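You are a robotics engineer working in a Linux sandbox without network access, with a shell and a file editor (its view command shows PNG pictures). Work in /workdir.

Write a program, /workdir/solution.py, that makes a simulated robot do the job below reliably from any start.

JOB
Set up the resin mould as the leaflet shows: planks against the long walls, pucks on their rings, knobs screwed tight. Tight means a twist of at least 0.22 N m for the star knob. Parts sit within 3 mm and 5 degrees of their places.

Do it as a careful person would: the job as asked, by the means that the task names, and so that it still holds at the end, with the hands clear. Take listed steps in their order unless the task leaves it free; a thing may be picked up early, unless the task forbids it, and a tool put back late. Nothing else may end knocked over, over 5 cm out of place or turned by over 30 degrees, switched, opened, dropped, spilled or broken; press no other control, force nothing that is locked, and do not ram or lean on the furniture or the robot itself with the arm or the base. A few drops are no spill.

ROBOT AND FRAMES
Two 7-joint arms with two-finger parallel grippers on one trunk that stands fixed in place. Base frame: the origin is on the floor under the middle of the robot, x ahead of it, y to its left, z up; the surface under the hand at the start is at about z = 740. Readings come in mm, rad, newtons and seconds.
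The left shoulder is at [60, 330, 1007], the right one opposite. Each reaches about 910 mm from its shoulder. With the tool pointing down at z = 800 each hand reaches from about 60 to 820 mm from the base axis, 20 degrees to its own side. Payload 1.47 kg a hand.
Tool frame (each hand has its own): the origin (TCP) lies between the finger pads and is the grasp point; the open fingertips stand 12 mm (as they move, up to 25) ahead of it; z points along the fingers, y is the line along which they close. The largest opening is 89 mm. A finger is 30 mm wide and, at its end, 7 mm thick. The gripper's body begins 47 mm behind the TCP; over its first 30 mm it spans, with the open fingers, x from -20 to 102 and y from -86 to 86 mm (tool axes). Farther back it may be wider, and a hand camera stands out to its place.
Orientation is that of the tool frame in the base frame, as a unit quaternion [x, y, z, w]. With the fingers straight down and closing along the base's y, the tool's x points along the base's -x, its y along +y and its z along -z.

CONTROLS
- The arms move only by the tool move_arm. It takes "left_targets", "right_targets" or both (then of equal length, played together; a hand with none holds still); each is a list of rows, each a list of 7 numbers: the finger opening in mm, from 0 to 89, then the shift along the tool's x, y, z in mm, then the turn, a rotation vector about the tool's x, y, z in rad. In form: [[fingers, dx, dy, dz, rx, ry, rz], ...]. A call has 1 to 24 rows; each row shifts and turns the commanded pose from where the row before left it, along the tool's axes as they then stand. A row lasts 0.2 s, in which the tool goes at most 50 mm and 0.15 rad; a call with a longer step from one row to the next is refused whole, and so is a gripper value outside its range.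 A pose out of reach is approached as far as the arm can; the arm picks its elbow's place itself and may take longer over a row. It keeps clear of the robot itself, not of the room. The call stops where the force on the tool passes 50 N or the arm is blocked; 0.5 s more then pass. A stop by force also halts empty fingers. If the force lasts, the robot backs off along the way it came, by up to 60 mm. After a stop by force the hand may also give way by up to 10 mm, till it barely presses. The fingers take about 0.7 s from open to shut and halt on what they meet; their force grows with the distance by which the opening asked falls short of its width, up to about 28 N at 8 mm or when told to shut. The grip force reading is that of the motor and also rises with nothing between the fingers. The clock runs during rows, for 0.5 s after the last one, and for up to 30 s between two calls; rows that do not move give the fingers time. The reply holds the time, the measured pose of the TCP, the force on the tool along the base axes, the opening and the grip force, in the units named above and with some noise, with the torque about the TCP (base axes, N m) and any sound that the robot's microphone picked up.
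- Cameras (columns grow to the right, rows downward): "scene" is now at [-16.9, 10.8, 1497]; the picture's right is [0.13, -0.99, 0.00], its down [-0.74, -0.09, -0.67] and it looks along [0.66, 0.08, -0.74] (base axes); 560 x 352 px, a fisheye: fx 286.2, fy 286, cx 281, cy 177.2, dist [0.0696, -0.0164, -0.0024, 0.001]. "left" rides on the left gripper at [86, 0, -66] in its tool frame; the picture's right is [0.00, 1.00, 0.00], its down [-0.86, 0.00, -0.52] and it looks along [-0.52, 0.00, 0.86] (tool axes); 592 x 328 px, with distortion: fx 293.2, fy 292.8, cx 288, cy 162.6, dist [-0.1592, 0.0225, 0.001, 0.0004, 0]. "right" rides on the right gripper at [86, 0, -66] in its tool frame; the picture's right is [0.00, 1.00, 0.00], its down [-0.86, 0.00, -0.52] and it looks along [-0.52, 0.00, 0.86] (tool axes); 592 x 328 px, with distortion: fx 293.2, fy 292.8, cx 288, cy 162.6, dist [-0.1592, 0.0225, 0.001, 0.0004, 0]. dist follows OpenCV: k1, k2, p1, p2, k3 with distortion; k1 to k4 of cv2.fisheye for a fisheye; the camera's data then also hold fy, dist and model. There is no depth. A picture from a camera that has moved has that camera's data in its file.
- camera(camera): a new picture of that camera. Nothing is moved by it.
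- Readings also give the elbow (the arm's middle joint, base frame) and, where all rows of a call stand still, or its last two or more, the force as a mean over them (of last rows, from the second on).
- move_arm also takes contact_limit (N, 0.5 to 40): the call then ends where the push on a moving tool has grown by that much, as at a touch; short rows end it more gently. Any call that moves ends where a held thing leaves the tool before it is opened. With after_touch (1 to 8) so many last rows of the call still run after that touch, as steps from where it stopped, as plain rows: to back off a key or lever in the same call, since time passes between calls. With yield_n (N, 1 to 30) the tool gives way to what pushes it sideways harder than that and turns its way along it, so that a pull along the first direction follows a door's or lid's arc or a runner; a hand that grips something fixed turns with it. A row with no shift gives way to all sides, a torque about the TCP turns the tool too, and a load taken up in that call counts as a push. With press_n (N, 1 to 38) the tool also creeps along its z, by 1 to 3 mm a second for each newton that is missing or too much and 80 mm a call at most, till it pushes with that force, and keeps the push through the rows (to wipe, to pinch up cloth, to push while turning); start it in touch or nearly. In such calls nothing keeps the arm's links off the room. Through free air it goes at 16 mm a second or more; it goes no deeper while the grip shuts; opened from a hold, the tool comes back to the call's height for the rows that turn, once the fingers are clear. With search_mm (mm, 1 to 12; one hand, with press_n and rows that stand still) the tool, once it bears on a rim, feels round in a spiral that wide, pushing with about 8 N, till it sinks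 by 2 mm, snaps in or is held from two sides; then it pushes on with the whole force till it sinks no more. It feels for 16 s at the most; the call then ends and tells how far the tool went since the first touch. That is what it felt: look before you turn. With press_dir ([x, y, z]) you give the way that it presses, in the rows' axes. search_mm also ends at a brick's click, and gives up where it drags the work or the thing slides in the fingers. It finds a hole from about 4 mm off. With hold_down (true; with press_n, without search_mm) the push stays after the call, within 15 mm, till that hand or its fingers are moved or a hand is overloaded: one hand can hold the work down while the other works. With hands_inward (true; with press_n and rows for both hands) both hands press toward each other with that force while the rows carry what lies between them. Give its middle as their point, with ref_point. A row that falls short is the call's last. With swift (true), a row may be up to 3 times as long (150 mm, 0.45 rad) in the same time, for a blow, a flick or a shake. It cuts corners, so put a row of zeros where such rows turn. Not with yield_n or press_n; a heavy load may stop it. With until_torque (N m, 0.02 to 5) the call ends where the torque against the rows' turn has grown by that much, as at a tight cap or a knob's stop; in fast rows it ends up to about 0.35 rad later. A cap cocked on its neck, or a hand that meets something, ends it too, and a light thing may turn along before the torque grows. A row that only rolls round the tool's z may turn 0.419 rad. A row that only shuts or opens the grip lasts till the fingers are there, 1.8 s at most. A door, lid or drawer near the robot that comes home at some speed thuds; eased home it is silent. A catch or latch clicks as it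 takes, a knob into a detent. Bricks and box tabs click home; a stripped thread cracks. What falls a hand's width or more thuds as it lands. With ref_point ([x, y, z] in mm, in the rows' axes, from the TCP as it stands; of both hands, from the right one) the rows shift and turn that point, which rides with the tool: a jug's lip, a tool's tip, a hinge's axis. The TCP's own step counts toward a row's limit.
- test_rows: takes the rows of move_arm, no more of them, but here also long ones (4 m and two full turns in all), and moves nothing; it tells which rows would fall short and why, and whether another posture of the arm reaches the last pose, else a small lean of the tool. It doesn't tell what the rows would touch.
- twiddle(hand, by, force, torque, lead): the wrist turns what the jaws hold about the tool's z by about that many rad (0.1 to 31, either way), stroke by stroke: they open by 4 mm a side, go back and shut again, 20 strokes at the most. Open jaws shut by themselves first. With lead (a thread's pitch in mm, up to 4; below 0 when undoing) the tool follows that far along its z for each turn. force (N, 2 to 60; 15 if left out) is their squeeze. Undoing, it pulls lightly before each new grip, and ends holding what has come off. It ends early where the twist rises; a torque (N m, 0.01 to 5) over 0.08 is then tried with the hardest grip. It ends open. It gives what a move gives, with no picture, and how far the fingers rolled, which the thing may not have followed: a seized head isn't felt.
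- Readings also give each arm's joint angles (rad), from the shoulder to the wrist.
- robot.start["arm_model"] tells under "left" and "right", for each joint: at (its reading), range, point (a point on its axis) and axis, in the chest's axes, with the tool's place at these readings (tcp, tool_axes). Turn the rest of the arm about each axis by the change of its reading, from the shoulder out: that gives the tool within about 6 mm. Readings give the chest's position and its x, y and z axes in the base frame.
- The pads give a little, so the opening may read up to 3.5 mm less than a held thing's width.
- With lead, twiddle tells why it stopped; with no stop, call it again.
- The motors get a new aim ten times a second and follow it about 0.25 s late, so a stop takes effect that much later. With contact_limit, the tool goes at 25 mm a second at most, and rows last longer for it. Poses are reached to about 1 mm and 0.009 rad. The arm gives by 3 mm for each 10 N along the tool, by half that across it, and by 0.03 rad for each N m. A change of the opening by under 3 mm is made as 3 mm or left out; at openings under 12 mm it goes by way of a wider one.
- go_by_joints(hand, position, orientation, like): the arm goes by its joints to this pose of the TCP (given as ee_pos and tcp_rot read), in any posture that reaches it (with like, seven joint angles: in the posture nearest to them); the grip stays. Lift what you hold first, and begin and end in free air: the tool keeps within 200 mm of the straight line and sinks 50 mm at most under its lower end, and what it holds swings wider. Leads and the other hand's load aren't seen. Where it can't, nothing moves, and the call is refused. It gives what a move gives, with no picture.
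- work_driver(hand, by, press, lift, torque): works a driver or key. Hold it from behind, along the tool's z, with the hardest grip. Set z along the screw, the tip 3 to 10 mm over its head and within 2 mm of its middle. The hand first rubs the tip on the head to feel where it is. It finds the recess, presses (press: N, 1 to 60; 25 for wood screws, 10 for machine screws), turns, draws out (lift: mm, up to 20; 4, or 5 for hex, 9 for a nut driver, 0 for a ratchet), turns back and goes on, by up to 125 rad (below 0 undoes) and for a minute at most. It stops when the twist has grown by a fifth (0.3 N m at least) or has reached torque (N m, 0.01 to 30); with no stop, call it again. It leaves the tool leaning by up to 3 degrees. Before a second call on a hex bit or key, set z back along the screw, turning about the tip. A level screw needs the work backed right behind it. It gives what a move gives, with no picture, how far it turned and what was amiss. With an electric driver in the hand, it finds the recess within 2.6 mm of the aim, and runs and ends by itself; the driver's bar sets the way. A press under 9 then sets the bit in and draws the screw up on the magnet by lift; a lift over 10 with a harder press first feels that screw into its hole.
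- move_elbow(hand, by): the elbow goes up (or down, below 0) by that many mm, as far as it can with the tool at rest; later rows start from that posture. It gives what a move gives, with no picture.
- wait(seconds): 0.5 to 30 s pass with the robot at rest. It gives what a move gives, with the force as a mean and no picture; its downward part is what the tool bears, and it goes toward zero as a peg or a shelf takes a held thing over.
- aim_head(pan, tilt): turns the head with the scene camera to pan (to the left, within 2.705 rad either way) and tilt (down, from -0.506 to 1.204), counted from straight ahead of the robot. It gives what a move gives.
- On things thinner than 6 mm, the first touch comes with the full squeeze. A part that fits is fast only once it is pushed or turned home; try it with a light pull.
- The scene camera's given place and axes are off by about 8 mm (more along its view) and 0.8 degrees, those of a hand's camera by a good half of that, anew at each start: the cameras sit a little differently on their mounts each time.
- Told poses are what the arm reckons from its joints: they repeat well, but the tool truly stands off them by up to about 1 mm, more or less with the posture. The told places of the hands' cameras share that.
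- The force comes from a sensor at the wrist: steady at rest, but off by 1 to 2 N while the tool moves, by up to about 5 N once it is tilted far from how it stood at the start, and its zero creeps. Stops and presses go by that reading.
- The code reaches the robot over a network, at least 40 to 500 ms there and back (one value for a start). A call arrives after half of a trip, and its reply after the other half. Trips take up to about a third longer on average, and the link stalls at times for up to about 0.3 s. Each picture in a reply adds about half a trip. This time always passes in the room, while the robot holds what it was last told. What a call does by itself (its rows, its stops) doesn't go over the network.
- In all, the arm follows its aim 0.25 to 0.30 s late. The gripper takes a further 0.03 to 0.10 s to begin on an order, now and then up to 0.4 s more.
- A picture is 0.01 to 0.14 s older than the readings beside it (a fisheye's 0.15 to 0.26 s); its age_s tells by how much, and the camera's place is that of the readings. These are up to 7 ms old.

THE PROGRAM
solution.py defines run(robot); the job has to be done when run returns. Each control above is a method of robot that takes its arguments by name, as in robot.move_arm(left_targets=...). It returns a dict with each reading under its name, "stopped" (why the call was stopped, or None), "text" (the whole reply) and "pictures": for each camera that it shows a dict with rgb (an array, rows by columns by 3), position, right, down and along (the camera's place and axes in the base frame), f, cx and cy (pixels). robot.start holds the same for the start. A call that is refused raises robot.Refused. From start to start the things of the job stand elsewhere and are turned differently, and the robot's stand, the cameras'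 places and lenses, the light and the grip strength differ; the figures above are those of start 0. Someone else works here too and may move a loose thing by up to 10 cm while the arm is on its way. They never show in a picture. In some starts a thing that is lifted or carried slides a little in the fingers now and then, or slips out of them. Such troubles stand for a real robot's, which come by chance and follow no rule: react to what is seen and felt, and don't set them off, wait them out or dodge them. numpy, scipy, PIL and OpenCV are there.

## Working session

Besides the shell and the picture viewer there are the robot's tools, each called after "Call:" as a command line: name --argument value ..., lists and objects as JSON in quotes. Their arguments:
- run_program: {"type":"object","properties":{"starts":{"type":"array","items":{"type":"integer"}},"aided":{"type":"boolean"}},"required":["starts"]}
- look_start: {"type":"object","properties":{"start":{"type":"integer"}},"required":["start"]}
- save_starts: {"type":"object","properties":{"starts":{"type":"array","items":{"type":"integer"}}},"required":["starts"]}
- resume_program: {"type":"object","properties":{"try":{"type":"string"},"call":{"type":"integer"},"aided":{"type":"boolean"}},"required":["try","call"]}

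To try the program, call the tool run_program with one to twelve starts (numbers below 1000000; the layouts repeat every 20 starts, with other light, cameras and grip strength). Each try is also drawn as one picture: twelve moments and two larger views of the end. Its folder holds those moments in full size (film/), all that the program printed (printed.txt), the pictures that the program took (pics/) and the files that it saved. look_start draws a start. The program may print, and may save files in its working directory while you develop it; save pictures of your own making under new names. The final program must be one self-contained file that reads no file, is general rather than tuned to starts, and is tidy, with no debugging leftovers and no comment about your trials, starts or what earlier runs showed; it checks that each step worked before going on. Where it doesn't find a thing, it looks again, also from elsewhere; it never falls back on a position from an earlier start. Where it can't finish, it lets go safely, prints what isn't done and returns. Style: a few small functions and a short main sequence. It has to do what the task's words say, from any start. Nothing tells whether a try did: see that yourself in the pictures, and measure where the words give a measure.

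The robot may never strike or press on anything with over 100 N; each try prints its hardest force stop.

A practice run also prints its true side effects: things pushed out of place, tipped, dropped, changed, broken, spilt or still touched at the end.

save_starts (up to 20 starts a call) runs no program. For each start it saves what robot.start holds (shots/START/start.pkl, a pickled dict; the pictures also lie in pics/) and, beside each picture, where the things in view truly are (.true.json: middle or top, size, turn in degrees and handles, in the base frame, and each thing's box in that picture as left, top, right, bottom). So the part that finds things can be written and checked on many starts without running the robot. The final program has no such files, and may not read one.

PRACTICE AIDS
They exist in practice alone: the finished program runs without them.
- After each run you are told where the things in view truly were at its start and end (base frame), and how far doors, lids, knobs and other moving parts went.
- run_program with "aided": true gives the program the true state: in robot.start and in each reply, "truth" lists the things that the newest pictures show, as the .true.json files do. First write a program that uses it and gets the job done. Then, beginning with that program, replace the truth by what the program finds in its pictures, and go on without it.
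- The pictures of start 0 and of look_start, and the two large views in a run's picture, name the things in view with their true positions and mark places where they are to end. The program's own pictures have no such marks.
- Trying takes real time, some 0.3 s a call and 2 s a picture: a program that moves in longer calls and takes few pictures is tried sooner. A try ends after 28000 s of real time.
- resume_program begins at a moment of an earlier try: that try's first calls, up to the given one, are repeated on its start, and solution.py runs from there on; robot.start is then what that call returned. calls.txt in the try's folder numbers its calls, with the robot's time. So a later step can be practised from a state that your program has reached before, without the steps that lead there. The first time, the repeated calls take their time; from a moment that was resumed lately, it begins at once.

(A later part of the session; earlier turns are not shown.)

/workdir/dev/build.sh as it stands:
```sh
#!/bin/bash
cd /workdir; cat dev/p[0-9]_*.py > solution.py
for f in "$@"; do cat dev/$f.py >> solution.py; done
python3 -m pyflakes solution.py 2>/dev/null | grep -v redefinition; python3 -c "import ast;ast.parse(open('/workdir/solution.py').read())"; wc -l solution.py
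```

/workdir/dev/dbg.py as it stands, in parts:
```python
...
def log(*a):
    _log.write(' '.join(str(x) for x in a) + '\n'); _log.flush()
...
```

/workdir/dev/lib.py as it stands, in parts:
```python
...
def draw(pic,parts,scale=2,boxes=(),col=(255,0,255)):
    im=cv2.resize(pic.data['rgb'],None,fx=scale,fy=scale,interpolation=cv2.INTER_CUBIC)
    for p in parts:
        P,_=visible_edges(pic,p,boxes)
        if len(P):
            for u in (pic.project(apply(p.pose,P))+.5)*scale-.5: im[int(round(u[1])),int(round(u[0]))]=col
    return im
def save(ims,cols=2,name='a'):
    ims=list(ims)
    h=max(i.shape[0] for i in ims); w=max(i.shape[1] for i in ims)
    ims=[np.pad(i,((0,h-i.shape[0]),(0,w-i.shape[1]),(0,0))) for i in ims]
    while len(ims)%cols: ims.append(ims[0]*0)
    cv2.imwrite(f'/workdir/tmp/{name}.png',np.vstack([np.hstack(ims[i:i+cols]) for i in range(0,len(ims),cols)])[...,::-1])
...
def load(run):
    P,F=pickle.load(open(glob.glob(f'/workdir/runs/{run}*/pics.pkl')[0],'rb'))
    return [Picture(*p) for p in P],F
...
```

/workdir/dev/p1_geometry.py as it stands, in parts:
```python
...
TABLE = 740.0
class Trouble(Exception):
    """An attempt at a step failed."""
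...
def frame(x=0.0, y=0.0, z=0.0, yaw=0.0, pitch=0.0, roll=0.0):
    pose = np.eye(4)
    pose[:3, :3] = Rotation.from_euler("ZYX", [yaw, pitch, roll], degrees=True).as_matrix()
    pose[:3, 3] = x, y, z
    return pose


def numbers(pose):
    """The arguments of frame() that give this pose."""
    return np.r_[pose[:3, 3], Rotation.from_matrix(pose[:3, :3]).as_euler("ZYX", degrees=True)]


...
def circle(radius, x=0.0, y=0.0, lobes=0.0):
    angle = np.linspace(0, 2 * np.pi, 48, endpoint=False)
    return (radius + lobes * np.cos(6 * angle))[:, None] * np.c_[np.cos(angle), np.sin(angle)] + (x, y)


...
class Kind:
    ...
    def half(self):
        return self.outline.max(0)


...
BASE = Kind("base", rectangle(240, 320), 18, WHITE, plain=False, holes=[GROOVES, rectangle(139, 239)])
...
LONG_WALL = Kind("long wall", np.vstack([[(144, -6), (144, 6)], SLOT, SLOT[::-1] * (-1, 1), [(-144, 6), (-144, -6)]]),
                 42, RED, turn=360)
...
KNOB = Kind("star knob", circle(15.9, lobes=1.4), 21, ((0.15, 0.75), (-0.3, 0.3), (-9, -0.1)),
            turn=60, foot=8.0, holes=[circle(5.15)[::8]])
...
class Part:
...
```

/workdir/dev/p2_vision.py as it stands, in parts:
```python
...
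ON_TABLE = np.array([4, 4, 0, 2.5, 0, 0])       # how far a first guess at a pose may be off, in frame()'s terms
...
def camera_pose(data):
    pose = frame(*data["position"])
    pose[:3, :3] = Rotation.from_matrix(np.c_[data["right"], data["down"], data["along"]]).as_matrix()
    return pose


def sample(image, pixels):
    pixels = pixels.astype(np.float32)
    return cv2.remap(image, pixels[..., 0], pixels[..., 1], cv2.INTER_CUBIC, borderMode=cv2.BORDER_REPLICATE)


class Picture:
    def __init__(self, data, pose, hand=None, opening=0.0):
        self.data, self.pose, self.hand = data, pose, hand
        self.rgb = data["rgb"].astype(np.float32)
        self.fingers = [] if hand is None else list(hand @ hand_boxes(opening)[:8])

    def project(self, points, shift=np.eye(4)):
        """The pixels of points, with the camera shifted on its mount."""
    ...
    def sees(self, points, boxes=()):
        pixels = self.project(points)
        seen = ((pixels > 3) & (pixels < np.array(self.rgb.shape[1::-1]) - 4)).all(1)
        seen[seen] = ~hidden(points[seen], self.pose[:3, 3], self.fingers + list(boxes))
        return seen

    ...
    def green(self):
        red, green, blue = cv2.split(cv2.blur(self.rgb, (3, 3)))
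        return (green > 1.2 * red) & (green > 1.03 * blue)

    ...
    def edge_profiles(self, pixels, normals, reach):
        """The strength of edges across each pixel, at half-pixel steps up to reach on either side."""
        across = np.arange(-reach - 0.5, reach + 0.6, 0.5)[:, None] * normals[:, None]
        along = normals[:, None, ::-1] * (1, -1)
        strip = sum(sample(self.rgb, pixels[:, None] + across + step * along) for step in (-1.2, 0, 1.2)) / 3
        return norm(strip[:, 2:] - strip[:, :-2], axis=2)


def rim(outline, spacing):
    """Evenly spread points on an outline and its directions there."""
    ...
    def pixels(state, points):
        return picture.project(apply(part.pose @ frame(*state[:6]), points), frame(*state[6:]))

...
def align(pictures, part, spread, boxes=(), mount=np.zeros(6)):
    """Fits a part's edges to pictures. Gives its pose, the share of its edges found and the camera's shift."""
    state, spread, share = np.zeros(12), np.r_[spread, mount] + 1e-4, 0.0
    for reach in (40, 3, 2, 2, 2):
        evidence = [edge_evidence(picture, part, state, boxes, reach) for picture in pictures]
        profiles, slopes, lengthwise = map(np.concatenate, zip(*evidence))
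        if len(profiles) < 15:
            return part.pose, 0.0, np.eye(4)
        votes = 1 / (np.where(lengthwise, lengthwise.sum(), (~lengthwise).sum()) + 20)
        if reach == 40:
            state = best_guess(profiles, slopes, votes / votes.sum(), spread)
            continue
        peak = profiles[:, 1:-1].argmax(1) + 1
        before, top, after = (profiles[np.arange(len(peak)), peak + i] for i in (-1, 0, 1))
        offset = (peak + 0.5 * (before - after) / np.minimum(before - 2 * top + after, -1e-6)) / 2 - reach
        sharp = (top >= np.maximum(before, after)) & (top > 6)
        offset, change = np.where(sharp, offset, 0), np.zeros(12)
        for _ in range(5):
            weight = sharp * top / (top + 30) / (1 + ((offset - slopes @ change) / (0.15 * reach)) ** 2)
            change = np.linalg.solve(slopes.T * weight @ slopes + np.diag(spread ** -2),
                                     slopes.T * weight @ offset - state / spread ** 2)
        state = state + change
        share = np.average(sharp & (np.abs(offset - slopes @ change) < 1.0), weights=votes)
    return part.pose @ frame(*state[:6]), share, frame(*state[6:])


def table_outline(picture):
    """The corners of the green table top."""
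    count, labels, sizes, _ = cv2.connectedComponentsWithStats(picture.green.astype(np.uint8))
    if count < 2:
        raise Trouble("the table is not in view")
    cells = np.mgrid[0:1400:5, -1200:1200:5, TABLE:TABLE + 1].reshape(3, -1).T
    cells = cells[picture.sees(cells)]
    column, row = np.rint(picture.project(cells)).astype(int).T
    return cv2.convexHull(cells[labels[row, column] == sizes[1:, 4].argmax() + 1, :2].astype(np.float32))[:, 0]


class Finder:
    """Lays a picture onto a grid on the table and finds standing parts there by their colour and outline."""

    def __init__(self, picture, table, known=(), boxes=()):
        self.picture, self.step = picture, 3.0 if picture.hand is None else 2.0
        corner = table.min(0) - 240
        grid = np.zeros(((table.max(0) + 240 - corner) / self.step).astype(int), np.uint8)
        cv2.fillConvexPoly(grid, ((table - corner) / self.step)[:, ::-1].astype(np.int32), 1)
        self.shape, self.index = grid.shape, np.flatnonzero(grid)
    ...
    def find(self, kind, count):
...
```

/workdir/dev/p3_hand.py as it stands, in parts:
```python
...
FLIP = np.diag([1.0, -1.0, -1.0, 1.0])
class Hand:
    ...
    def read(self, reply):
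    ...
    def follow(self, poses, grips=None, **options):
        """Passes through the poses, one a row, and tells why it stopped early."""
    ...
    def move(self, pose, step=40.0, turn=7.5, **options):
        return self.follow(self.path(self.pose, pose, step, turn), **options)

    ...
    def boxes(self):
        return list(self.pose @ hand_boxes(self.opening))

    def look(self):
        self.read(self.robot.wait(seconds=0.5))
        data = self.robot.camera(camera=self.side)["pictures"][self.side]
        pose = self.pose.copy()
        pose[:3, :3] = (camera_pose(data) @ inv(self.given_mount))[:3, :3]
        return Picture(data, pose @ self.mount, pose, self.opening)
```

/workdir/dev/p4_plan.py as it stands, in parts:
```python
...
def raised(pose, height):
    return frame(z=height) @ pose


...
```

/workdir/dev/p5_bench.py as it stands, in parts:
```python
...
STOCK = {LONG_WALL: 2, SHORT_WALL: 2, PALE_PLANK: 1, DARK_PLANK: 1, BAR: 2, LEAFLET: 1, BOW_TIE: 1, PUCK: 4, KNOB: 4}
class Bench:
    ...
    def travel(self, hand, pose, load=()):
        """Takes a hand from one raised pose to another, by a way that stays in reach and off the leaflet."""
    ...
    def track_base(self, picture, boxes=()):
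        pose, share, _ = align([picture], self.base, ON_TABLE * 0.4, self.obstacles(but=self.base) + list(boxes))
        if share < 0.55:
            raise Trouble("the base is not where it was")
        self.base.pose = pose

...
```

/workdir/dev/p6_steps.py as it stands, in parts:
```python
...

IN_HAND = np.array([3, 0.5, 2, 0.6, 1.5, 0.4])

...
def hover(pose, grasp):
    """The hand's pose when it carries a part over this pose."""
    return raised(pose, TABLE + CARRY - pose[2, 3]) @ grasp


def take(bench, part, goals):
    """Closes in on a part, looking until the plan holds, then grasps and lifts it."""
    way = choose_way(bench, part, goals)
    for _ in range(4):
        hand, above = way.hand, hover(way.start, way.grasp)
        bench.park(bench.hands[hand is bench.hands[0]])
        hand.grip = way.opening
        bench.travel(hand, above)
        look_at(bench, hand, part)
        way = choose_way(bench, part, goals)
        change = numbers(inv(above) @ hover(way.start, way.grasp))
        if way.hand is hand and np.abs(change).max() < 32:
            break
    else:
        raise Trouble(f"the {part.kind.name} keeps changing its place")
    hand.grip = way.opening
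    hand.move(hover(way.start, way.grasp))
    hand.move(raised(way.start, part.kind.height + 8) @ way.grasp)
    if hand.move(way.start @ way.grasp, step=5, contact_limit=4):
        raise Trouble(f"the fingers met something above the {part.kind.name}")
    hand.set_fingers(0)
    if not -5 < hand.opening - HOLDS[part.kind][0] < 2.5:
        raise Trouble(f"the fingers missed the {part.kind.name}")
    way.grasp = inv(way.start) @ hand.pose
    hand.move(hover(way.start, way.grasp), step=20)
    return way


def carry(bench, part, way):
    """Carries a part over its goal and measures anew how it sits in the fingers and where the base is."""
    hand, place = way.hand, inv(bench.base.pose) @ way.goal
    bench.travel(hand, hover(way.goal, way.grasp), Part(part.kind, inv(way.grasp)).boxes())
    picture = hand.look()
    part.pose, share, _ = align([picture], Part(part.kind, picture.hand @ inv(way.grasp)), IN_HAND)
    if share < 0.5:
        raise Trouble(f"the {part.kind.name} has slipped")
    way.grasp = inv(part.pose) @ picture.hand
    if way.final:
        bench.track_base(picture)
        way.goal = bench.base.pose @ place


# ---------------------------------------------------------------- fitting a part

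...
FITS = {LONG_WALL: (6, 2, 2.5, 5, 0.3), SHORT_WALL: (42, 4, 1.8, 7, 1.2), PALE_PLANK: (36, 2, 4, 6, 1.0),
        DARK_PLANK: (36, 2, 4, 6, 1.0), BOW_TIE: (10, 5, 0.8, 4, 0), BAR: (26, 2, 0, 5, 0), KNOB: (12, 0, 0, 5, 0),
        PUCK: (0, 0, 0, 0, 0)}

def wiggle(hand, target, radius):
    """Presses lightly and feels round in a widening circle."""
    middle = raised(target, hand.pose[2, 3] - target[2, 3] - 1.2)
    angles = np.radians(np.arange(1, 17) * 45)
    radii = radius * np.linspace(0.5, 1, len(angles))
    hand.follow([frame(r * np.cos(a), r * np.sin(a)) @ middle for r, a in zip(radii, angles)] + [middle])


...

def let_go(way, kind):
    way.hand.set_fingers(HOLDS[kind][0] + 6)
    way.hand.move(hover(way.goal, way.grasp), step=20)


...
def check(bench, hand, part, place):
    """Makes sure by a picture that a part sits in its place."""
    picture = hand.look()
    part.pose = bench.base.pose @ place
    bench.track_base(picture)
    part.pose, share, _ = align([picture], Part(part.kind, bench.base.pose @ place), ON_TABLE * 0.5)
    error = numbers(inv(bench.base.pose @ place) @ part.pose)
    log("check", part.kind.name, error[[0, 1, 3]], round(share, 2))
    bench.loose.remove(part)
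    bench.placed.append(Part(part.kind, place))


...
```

```bash
cd /workdir; python3 - <<'EOF'
import re
s=open('/workdir/dev/p2_vision.py').read()
s=s.replace("""        self.rgb = data["rgb"].astype(np.float32)
""","""        self.rgb = data["rgb"].astype(np.float32)
        self.light = 330 * (self.rgb / 255) ** 1.5
""")
s=s.replace("sample(self.rgb, pixels[:, None]","sample(self.light, pixels[:, None]")
s=s.replace("weight = sharp * top / (top + 30) / (1 + ((offset - slopes @ change) / (0.15 * reach)) ** 2)",
 "weight = trust / (1 + ((offset - slopes @ change) / (0.2 * reach)) ** 2)")
s=s.replace("        for _ in range(5):\n            weight","        trust = 60 * len(pictures) * votes * sharp * top / (top + 20)\n        for _ in range(5):\n            weight")
s=s.replace("(top > 6)","(top > 5)")
open('/workdir/dev/p2_vision.py','w').write(s)

s=open('/workdir/dev/p6_steps.py').read()
s=s.replace("IN_HAND = np.array([3, 0.5, 2, 0.6, 1.5, 0.4])","IN_HAND = np.array([4, 0.3, 3, 0.2, 2.5, 0.1])")
s=s.replace("""    way.grasp = inv(way.start) @ hand.pose
""","""    x, _, z, _, pitch, _ = numbers(inv(way.start @ way.grasp) @ hand.pose)
    way.grasp = way.grasp @ frame(x, 0, z, pitch=pitch)
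""")
a=s.index("def carry("); b=s.index("# ---------------------------------------------------------------- fitting")
s=s[:a]+'''def measure_grasp(picture, kind, grasp):
    """The hand's pose on the part that it holds. Height and slant are taken from the picture only if it has slid."""
    held = Part(kind, picture.hand @ inv(grasp))
    pose, share, _ = align([picture], held, IN_HAND)
    _, _, z, _, pitch, _ = numbers(inv(held.pose) @ pose)
    if abs(z) < 2 and abs(pitch) < 1.2:
        pose = align([picture], held, IN_HAND * (1, 1, 0.03, 1, 0.03, 1))[0]
    if share < 0.5:
        raise Trouble(f"the {kind.name} has slipped")
    return inv(pose) @ picture.hand


def carry(bench, part, way):
    """Carries a part over its goal and measures anew how it sits in the fingers and where the base is."""
    hand, place = way.hand, inv(bench.base.pose) @ way.goal
    bench.travel(hand, hover(way.goal, way.grasp), Part(part.kind, inv(way.grasp)).boxes())
    picture = hand.look()
    way.grasp = measure_grasp(picture, part.kind, way.grasp)
    part.pose = picture.hand @ inv(way.grasp)
    if way.final:
        bench.track_base(picture)
        way.goal = bench.base.pose @ place


'''+s[b:]
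a=s.index("def wiggle("); b=s.index("def let_go")
s=s[:a]+'''def circling(middle, radius, count=16):
    """Poses that go round a pose in a widening circle and come back to it."""
    angles, radii = np.radians(np.arange(count) * 45), radius * np.linspace(0.5, 1, count)
    return [frame(r * np.cos(a), r * np.sin(a)) @ middle for r, a in zip(radii, angles)] + [middle]


def feel_in(hand, target, short):
    """Lowers a held part till it is little short of a pose, feeling round whenever it lands on a rim."""
    for radius in (1.3, 1.8, 2.5, None):
        stopped = hand.move(target, step=2.5, turn=0.6, contact_limit=2.5)
        height = hand.pose[2, 3] - target[2, 3]
        if not stopped or height < short:
            return True
        if radius:
            hand.follow(circling(frame(*target[:2, 3] - hand.pose[:2, 3], -1.2) @ hand.pose, radius))
    return False


def press_home(hand, target):
    """Presses a held part down to its seat, feeling round if it stays high."""
    down = (FLIP[:3, :3] @ hand.pose[:3, :3].T @ (0, 0, -1)).tolist()
    hand.move(raised(target, 8) if hand.pose[2, 3] > target[2, 3] + 10 else hand.pose, step=4, contact_limit=8)
    for radius in (0, 1.3, 2.0, 2.6):
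        hand.follow(circling(hand.pose, radius, 16 if radius else 8), press_n=5, press_dir=down)
        if hand.pose[2, 3] < target[2, 3] + 1:
            return
    if hand.pose[2, 3] > target[2, 3] + 2.5:
        raise Trouble("the part doesn't go home")


def fit_in(kind, way):
    entry, slant, short, dip, push = FITS[kind]
    lead = way.goal @ frame(yaw=0 if way.grasp[0, 0] > 0 else 180) @ frame(kind.half[0])

    def at(x, z, pitch):
        return lead @ frame(x, 0, z, pitch=pitch) @ inv(lead) @ way.goal @ way.grasp

    hand = way.hand
    hand.move(at(-short, entry + 5, slant), step=20)
    if not feel_in(hand, at(-short, entry - dip, slant), max(dip - 3, 2)):
        raise Trouble(f"the {kind.name} doesn't go in")
    if slant:
        hand.move(at(push, entry - dip, slant), step=1.5)
        feel_in(hand, at(push, entry - dip, 0), 1.2)
        hand.move(at(0, entry - dip, 0))
    if kind is not KNOB:
        press_home(hand, at(0, 0, 0))


'''+s[b:]
s=s.replace("""Part(part.kind, bench.base.pose @ place), ON_TABLE * 0.5)""","""Part(part.kind, bench.base.pose @ place), np.array([2, 2, 2, 1, 1, 1]))""")
s=s.replace("error[[0, 1, 3]]","error")
open('/workdir/dev/p6_steps.py','w').write(s)
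EOF
cat > dev/lg.sh <<'EOF'
#!/bin/bash
# usage: lg.sh run step_from step_to
f=$(ls -d /workdir/runs/$1*/log.txt | head -1)
awk -v a=$2 -v b=${3:-$2} '/^STEP/{n++} n>=a&&n<=b' $f | sed 's/  */ /g; s/\[ /[/g; s/ \]/]/g; s/-0\. /0 /g; s/-0\.\]/0]/g; s/\. / /g; s/\.\]/]/g; s/stopped in row/STOP/' | cut -c1-150
EOF
chmod +x dev/lg.sh; dev/build.sh dbg
```

```text
948 solution.py
```

Call:
run_program --starts '[0,4]' --aided true

```text
start 0: the program ran to its end; ended at 513 s after 248 calls; force stops 0; side effects: mould tie is still touched; picture: runs/010_start0/film.png
truly, at the start (base frame, mm): long mould wall middle [492.0, 212.0, 761.0], turned -6.0 degrees; short mould wall middle [484.0, -341.0, 761.0], turned -5.0 degrees; clamp bar middle [459.0, -202.0, 747.0], turned -6.0 degrees; long mould wall middle [458.0, 262.0, 761.0], turned 6.0 degrees; short mould wall middle [418.0, -451.0, 761.0], turned -101.0 degrees; clamp bar middle [452.0, -270.0, 747.0], turned -2.0 degrees; pale oak plank middle [606.0, 335.0, 750.0], turned 0.0 degrees; dark oak plank middle [440.0, 456.0, 750.0], turned -174.0 degrees; bow tie middle [563.0, -433.0, 748.0], turned 77.0 degrees; pressure puck middle [303.0, 200.0, 748.0], turned -90.0 degrees; pressure puck middle [295.0, 117.0, 748.0], turned 100.0 degrees; pressure puck middle [303.0, 64.0, 748.0], turned -99.0 degrees; pressure puck middle [296.0, 2.0, 748.0], turned -95.0 degrees; star knob middle [295.0, -64.0, 750.0], turned -96.0 degrees; star knob middle [276.0, -124.0, 750.0], turned -176.0 degrees; star knob middle [261.0, -195.0, 750.0], turned -56.0 degrees
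truly, at the end (base frame, mm): long mould wall middle [567.0, -3.0, 773.0], turned 84.0 degrees; short mould wall middle [504.0, 131.0, 773.0], turned -6.0 degrees; clamp bar middle [459.0, -202.0, 747.0], turned -6.0 degrees; long mould wall middle [416.0, 13.0, 773.0], turned -96.0 degrees; short mould wall middle [478.0, -120.0, 773.0], turned -6.0 degrees; clamp bar middle [452.0, -270.0, 747.0], turned -2.0 degrees; pale oak plank middle [452.0, 9.0, 768.0], turned -94.0 degrees; dark oak plank middle [535.0, 2.0, 768.0], turned 84.0 degrees; bow tie middle [493.0, 5.0, 786.0], turned 84.0 degrees; pressure puck middle [303.0, 200.0, 748.0], turned -90.0 degrees; pressure puck middle [295.0, 117.0, 748.0], turned 100.0 degrees; pressure puck middle [303.0, 64.0, 748.0], turned -99.0 degrees; pressure puck middle [296.0, 2.0, 748.0], turned -95.0 degrees; star knob middle [295.0, -64.0, 750.0], turned -96.0 degrees; star knob middle [276.0, -124.0, 750.0], turned -176.0 degrees; star knob middle [261.0, -195.0, 750.0], turned -56.0 degrees
EXC Trouble("the part doesn't go home")
calls 248 time 513.1

start 4: the program ran to its end; ended at 202 s after 105 calls; force stops 0; side effects: none; picture: runs/010_start4/film.png
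truly, at the start (base frame, mm): long mould wall middle [592.0, 162.0, 761.0], turned -6.0 degrees; short mould wall middle [551.0, -379.0, 761.0], turned 5.0 degrees; clamp bar middle [550.0, -254.0, 747.0], turned -4.0 degrees; long mould wall middle [637.0, 201.0, 761.0], turned 1.0 degrees; short mould wall middle [501.0, -529.0, 761.0], turned -16.0 degrees; clamp bar middle [559.0, -326.0, 747.0], turned 1.0 degrees; pale oak plank middle [541.0, 276.0, 750.0], turned -4.0 degrees; dark oak plank middle [610.0, 410.0, 750.0], turned -16.0 degrees; bow tie middle [408.0, -444.0, 748.0], turned -141.0 degrees; pressure puck middle [412.0, 137.0, 748.0], turned -76.0 degrees; pressure puck middle [411.0, 81.0, 748.0], turned -79.0 degrees; pressure puck middle [392.0, 7.0, 748.0], turned 161.0 degrees; pressure puck middle [388.0, -45.0, 748.0], turned 14.0 degrees; star knob middle [389.0, -106.0, 750.0], turned -93.0 degrees; star knob middle [359.0, -177.0, 750.0], turned -79.0 degrees; star knob middle [381.0, -276.0, 750.0], turned -58.0 degrees
truly, at the end (base frame, mm): long mould wall middle [667.0, -51.0, 773.0], turned 84.0 degrees; short mould wall middle [551.0, -379.0, 761.0], turned 5.0 degrees; clamp bar middle [550.0, -254.0, 747.0], turned -4.0 degrees; long mould wall middle [516.0, -36.0, 773.0], turned -96.0 degrees; short mould wall middle [501.0, -529.0, 761.0], turned -16.0 degrees; clamp bar middle [559.0, -326.0, 747.0], turned 1.0 degrees; pale oak plank middle [541.0, 276.0, 750.0], turned -4.0 degrees; dark oak plank middle [610.0, 410.0, 750.0], turned -16.0 degrees; bow tie middle [408.0, -444.0, 748.0], turned -141.0 degrees; pressure puck middle [412.0, 137.0, 748.0], turned -76.0 degrees; pressure puck middle [411.0, 81.0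, 748.0], turned -79.0 degrees; pressure puck middle [392.0, 7.0, 748.0], turned 161.0 degrees; pressure puck middle [388.0, -45.0, 748.0], turned 14.0 degrees; star knob middle [389.0, -106.0, 750.0], turned -93.0 degrees; star knob middle [359.0, -177.0, 750.0], turned -79.0 degrees; star knob middle [381.0, -276.0, 750.0], turned -58.0 degrees
EXC ValueError('min() iterable argument is empty')
calls 105 time 201.6
```

```bash
cd /workdir; dev/lg.sh 010_start0 3 3 | tail -16; dev/lg.sh 010_start0 5 6 | grep -v "^ way" | awk '/STEP/{p=0;print} /align.*base/{p=1} p' ; grep check runs/010_*/log.txt;  dev/lg.sh 010_start4 3 3 | head -3
```

```text
 120 r 12 [7.7 126 133.8 0 -0.1 0] err [1.6 0.1 -0.1 -0.1 -0.4 -0.2] F [0.7 0 -0.5] T [0 5 0] w 11.9 
 align 23 short wall [-0.6 -0.2 -1.8 0 -1 0] 0.97 
 align 23 short wall [-0.4 -0.2 0 0 0 0] 0.8 
 align 23 base [-0.1 -0.5 0 -0.1 0 0] 0.97 
 123 r 2 [9.1 126.3 100.3 0 3.9 0] err [0.3 0.7 -0.2 -0.3 0.3 0.1] F [-0.2 -0.3 -0.4] T [4 -5 1] w 11.9 
 124 r 5 [9.1 126.3 88.3 0 3.9 0] err [0.5 0.2 1 0.2 -0.3 0.2] F [0 0.3 -0.6] T [-4 -2 1] w 11.9 
 125 r 2 [12.1 126.3 88.3 0 3.9 0] err [-0.6 -0.1 -1.3 0.2 0.3 0] F [0.3 -0.2 -0.9] T [4 5 -1] w 11.9 
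 126 r 8 [9.3 126.3 83.8 0 -0.1 0] err [0 -0.2 1.3 0 0 -0.3] F [0.1 0.2 -0.9] T [-2 2 1] w 11.9 
 127 r 1 [8.1 126.3 83.8 0 -0.1 0] err [0.4 -0.4 -0.4 -0.1 0.1 0.2] F [0.1 0.2 -0.7] T [-3 2 0] w 11.9 
 128 r 7 [8.1 126.3 56.8 0 -0.1 0] err [0 0.1 0 -0.1 0 -0.3] F [0.1 0.1 -0.5] T [-2 5 1] w 11.9 
 129 r 9 [8.2 126.4 56.8 -0.1 -0.1 -0.3] err [0.1 0 -8.1 0 0 0.1] F [-1.2 -1.7 4.7] T [-5 6 2] w 11.9 
 130 r 1 [8.3 126.4 48.7 -0.1 -0.1 -0.2] err [0 0 0 0 0 -0.1] F [0.1 0.2 0] T [-3 1 0] w 18.0 
 131 r 5 [8.1 126.3 133.8 0 -0.1 0] err [-0.6 -0.4 -2.4 0 -0.1 -0.1] F [0 -0.3 -0.2] T [4 -2 0] w 18.0 
 align 24 base [0 0.1 0 0.1 0 0] 0.99 
 align 24 short wall [0.5 0.1 -0.6 -0.1 0 0] 0.96 
check short wall [0.5 0.1 -0.6 -0.1 0 0] 0.96
STEP dark plank [44 0] call 158 base [491.3 5.7 -5.9]
 align 31 base [-0.2 0.4 0 0.2 0 0] 0.97 
 173 l 2 [26.9 2.8 88.9 -90 1.8 0] err [0.2 0.6 0 -0.2 0.2 -0.1] F [-0.1 -0.1 -1.8] T [0 -1 0] w 51.9 
 174 l 5 [26.9 2.8 77.9 -90 1.8 0] err [-0.1 0.2 -0.1 -0.2 0.2 -0.1] F [0.2 -0.1 -1.8] T [-1 3 1] w 51.9 
 175 l 4 [26.9 -2.2 77.9 -90 1.8 0] err [-0.7 -0.1 -0.1 0.3 -0.1 -0.1] F [0.2 1.2 -1.9] T [4 3 -3] w 51.9 
 176 l 4 [26.9 -1.2 73.8 -90 -0.2 0] err [0.9 -0.4 0.3 -0.1 0.1 0] F [0.3 0.5 -1.7] T [3 3 0] w 51.9 
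 177 l 1 [26.9 -0.2 73.8 -90 -0.2 0] err [-0.4 -0.5 0 -0.1 0.1 0] F [0.2 -0.1 -1.6] T [0 2 1] w 51.9 
 178 l 6 [26.9 -0.2 51.8 -90 -0.2 0] err [0.7 0.7 -0.5 -0.1 0.1 0] F [0.3 0.1 -1.6] T [-3 4 1] w 51.9 
 179 l 9 [27.5 0.5 51.3 -90.1 -0.2 0] err [0.9 -0.3 -7.7 0 -0.2 0.2] F [1.2 -0.7 2.5] T [-17 12 4] w 51.9 
 180 l 1 [28.5 0.2 43.6 -90.1 -0.3 0.2] err [-0.4 0.1 -0.2 0 0 -0.2] F [-0.4 0.3 0] T [-2 2 1] w 57.7 
 181 l 4 [26.9 -0.2 122.8 -90 -0.2 0] err [-1 0.6 -3.1 -0.1 -0.1 0.2] F [0.2 0.3 -0.3] T [-4 4 0] w 57.7 
 182 l 1 [25.8 0.4 119.7 -90.1 -0.3 0.2] err [0.1 -0.6 0.8 0 0 0] F [0.1 -0.1 -0.1] T [1 1 0] w 0.0 
 183 l 3 [32.9 -0.2 80.8 -90 -0.2 0] err [0 0.1 -0.4 0.5 0 -0.2] F [0 0 -0.1] T [-1 0 1] w 0.0 
 184 l 8 [32.9 -0.2 58.8 -90 -0.2 0] err [-0.1 -0.3 3.7 -0.1 0.2 0.2] F [0.3 0 0.5] T [1 3 0] w 0.0 STOP 8 (left ha
 185 l 9 [52.8 -0.5 61 -90.1 0 0.2] err [0 0.2 1.2 0 0 0] F [-1.9 0.4 3.7] T [2 3 2] w 0.0 
 186 l 5 [52.7 -0.3 142.2 -90.1 0 0.2] err [-0.1 0.6 -1.3 0 -0.2 0.2] F [0.1 -0.2 -0.3] T [2 2 0] w 0.0 
 align 32 base [0.4 -0.2 0 0 0 0] 0.98 
 align 32 dark plank [-0.2 0.2 0.2 -0.2 -0.2 0.1] 0.87 
check dark plank [-0.2 0.2 0.2 -0.2 -0.2 0.1] 0.87
STEP pale plank [-44 0] call 188 base [491.5 5.8 -5.7]
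 align 35 base [-0.1 0 0 -0.1 0 0] 0.93 
 203 l 2 [-26.8 2.2 88.5 -90.1 1.9 0] err [0.3 0.3 -0.2 0.1 0.2 0.2] F [0 -0.1 -1.6] T [-1 -2 0] w 51.9 
 204 l 5 [-26.8 2.2 77.5 -90.1 1.9 0] err [-0.6 0.1 -0.5 -0.4 0.2 0.1] F [0.1 -0.1 -1.6] T [0 2 0] w 51.9 
 205 l 4 [-26.8 -2.8 77.5 -90.1 1.9 0] err [0.5 0.3 0.5 0.2 -0.4 0.1] F [0.8 1.8 -1.2] T [-2 4 0] w 51.9 
 206 l 3 [-26.8 -1.8 73.4 -90.1 -0.1 0] err [-0.2 0.1 0.2 0.1 0.3 -0.2] F [0.8 3 -0.6] T [-3 3 -3] w 51.9 
 207 l 1 [-26.8 -0.8 73.4 -90.1 -0.1 0] err [-0.4 -0.8 -0.2 -0.1 0 -0.1] F [0.1 1.2 -1.9] T [6 2 -4] w 51.9 
 208 l 6 [-26.8 -0.8 51.4 -90.1 -0.1 0] err [0.2 -0.5 -0.1 -0.1 -0.1 -0.2] F [0 0.4 -1.5] T [-1 1 -2] w 51.9 
 209 l 9 [-26.5 -1.3 51.3 -90.2 -0.3 -0.2] err [0.8 -0.1 -8.1 0.1 0.1 0.1] F [1.2 0.7 3.2] T [5 11 0] w 51.9 
 210 l 1 [-25.7 -1.4 43.2 -90.1 -0.2 -0.2] err [-0.2 0.1 0 0 -0.1 0.1] F [0.1 0.1 0] T [-3 2 0] w 57.7 
 211 l 4 [-26.8 -0.8 122.4 -90.1 -0.1 0] err [-0.4 0.3 -2.4 0 -0.1 -0.1] F [-0.1 0.2 -0.1] T [-3 -2 0] w 57.7 
 212 l 1 [-27.2 -0.5 120 -90.1 -0.2 -0.1] err [0 -0.2 -0.2 0 0 0] F [0.2 0.1 -0.2] T [-2 2 0] w 0.0 
 213 l 2 [-32.8 -0.8 80.4 -90.1 -0.1 0] err [-0.3 0.8 0 0.1 0.1 0.3] F [-0.2 0.3 -0.1] T [-2 -1 0] w 0.0 
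 214 l 8 [-32.8 -0.8 58.4 -90.1 -0.1 0] err [0.1 -0.5 4 0.1 0.1 0.1] F [0.2 0.1 0.8] T [0 5 0] w 0.0 STOP 8 (left ha
 215 l 9 [-52.7 -1.3 60.9 -90 -0.1 0.1] err [0.3 -0.4 1.2 -0.2 0.1 -0.2] F [0.6 0.7 4.3] T [5 0 -3] w 0.0 
 216 l 5 [-52.3 -1.7 142.1 -90.2 0 -0.2] err [0 0.6 -0.9 0.1 -0.2 0] F [0.1 -0.1 0] T [1 2 -1] w 0.0 
 align 36 base [-0.1 0.2 0 0 0 0] 0.97 
 align 36 pale plank [0.2 6.7 0 1.5 0.6 -0.4] 0.91 
check pale plank [0.2 6.7 0 1.5 0.6 -0.4] 0.91
runs/010_start0/log.txt:check long wall [ 0.1 -0.4 -0.  -0.   0.1  0.1] 0.83
runs/010_start0/log.txt:check long wall [-0.6 -0.1  0.1 -0.1  0.1  0. ] 0.93
runs/010_start0/log.txt:check short wall [ 0.5  0.1 -0.6 -0.1  0.  -0. ] 0.96
runs/010_start0/log.txt:check short wall [-0.6  0.2 -0.6 -0.  -0.3 -0. ] 0.94
runs/010_start0/log.txt:check dark plank [-0.2  0.2  0.2 -0.2 -0.2  0.1] 0.87
runs/010_start0/log.txt:check pale plank [ 0.2  6.7  0.   1.5  0.6 -0.4] 0.91
runs/010_start4/log.txt:check long wall [-0.  -0.   0.1 -0.1  0.   0. ] 1.0
runs/010_start4/log.txt:check long wall [ 0.6  0.   0.2 -0.  -0.2 -0. ] 0.88
STEP short wall [0 126] call 102 base [591.5 -42.8 -5.9]
 103 l 18 [-308.4 533.8 260 40.9 0 0] err [-1.4 1 -1.5 0 -0.1 -0.1] F [0 0 -0.1] T [1 -1 -1] w 18.5 
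Traceback (most recent call last):
```

```bash
cd /workdir; python3 -c "
exec(open('dev/lib.py').read())
P,F=load('010_start4'); pic=P[-1]; table=table_outline(P[0]); print(table.round().tolist()[:3], len(P))
base=Part(BASE,frame(591.5,-42.8,740,-5.9))
Fi=Finder(pic,table,[base]); 
for k,n in STOCK.items(): print(k.name,[(numbers(p.pose)[[0,1,3]].round().tolist(),round(float(p.score),2)) for p in Fi.find(k,n if k is not LONG_WALL else 0)])
print([ (f[0],f[1],f[6]) for f in F if P[f[0]].hand is None])
print(numbers(inv(camera_pose(pic.data))@pic.pose))
save([draw(pic,[base],2)],1)
"
```

```text
[[1110.0, 530.0], [1100.0, 535.0], [1085.0, 540.0]] 23
long wall []
short wall []
pale plank [([540.0, 276.0, -5.0], 0.86)]
dark plank [([606.0, 405.0, -16.0], 0.84)]
clamp bar [([1077.0, 369.0, 83.0], 0.71), ([546.0, -252.0, 177.0], 0.69)]
leaflet []
bow tie []
puck [([414.0, 138.0, 0.0], 1.0), ([411.0, 81.0, 0.0], 1.0), ([390.0, -45.0, 0.0], 1.0), ([393.0, 9.0, 0.0], 0.99)]
star knob [([384.0, -276.0, 15.0], 0.8), ([390.0, -105.0, 15.0], 0.79), ([360.0, -177.0, 45.0], 0.77), ([447.0, 594.0, 30.0], 0.67)]
[(0, 'base', np.float64(0.6353823735765557)), (0, 'base', np.float64(0.6856279345890225))]
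[ 2.82 -0.8   4.01 -0.3   0.59 -0.39]
```

View /workdir/tmp/a.png

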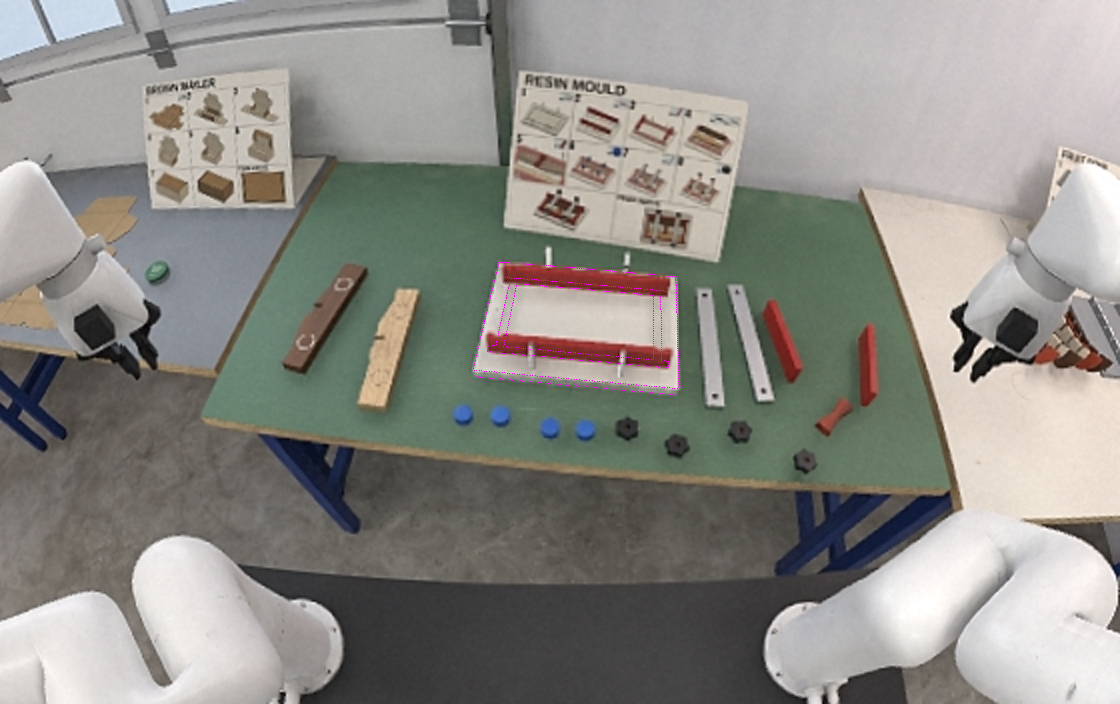

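```bash
cd /workdir; python3 - <<'EOF'
s=open('/workdir/dev/p2_vision.py').read()
s=s.replace("return (green > 1.2 * red) & (green > 1.03 * blue)","return (red * blue < 0.84 * green ** 2) & (green > 1.04 * red) & (green > 0.95 * blue) & (green > 35)")
a=s.index("def table_outline"); b=s.index("class Finder")
s=s[:a]+'''def table_outline(picture):
    """The corners of the green table top."""
    green = ndimage.binary_opening(picture.green, iterations=2)
    _, labels, stats, _ = cv2.connectedComponentsWithStats(green.astype(np.uint8))
    green &= stats[labels, cv2.CC_STAT_AREA] > 500
    cells = np.mgrid[0:1400:5, -1200:1200:5, TABLE:TABLE + 1].reshape(3, -1).T
    cells = cells[picture.sees(cells)]
    column, row = np.rint(picture.project(cells)).astype(int).T
    if green[row, column].sum() < 1000:
        raise Trouble("the table is not in sight")
    return cv2.convexHull(cells[green[row, column], :2].astype(np.float32))[:, 0]


'''+s[b:]
open('/workdir/dev/p2_vision.py','w').write(s)
EOF
cat > dev/t11.py <<'EOF'
exec(open('/workdir/dev/lib.py').read())
ims=[]
for s in range(20):
    d=pickle.load(open(f'/workdir/shots/{s}/start.pkl','rb'))['pictures']['scene']; pic=Picture(d,camera_pose(d))
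    l=np.log(cv2.blur(pic.rgb,(3,3))+1); pu=l[...,0]+l[...,2]-2*l[...,1]
    print(s,np.percentile(pu[pic.green],[5,50,95]),np.percentile((l[...,1]-l[...,0])[pic.green],[2,50]),np.percentile((l[...,1]-l[...,2])[pic.green],[2,50]),end=' | ')
    im=d['rgb'].copy(); im[pic.green]=(0,255,0); T=table_outline(pic)
    P=rim(T.astype(float),10)[0]; u=pic.project(np.c_[P,np.full(len(P),740)]).round().astype(int)
    for x,y in u: cv2.circle(im,(int(x),int(y)),1,(255,0,0),-1)
    ims.append(cv2.resize(im[100:],None,fx=.7,fy=.7,interpolation=cv2.INTER_AREA))
save(ims,4)
EOF
python3 dev/t11.py
```

```text
0 [-0.47 -0.42 -0.26] [0.11 0.31] [0.02 0.11] | 1 [-0.41 -0.37 -0.23] [0.1  0.27] [0.02 0.1 ] | 2 [-0.43 -0.4  -0.25] [0.1  0.26] [0.04 0.14] | 3 [-0.43 -0.38 -0.25] [0.11 0.3 ] [0.01 0.08] | 4 [-0.42 -0.37 -0.26] [0.08 0.19] [0.11 0.19] | 5 [-0.42 -0.38 -0.23] [0.12 0.31] [-0.01  0.07] | 6 [-0.42 -0.37 -0.25] [0.09 0.25] [0.05 0.12] | 7 [-0.45 -0.4  -0.27] [0.09 0.24] [0.08 0.17] | 8 [-0.46 -0.41 -0.25] [0.1  0.31] [0.01 0.09] | 9 [-0.41 -0.36 -0.23] [0.14 0.33] [-0.03  0.04] | 10 [-0.46 -0.41 -0.27] [0.09 0.26] [0.07 0.16] | 11 [-0.4  -0.35 -0.24] [0.08 0.2 ] [0.08 0.16] | 12 [-0.43 -0.38 -0.26] [0.1  0.26] [0.06 0.13] | 13 [-0.41 -0.35 -0.23] [0.1  0.27] [0.02 0.09] | 14 [-0.43 -0.38 -0.26] [0.1  0.26] [0.06 0.13] | 15 [-0.45 -0.41 -0.25] [0.09 0.26] [0.05 0.15] | 16 [-0.46 -0.41 -0.25] [0.09 0.29] [0.04 0.13] | 17 [-0.43 -0.38 -0.25] [0.08 0.25] [0.06 0.14] | 18 [-0.43 -0.38 -0.27] [0.11 0.24] [0.07 0.14] | 19 [-0.38 -0.33 -0.24] [0.08 0.19] [0.09 0.14] | 
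```

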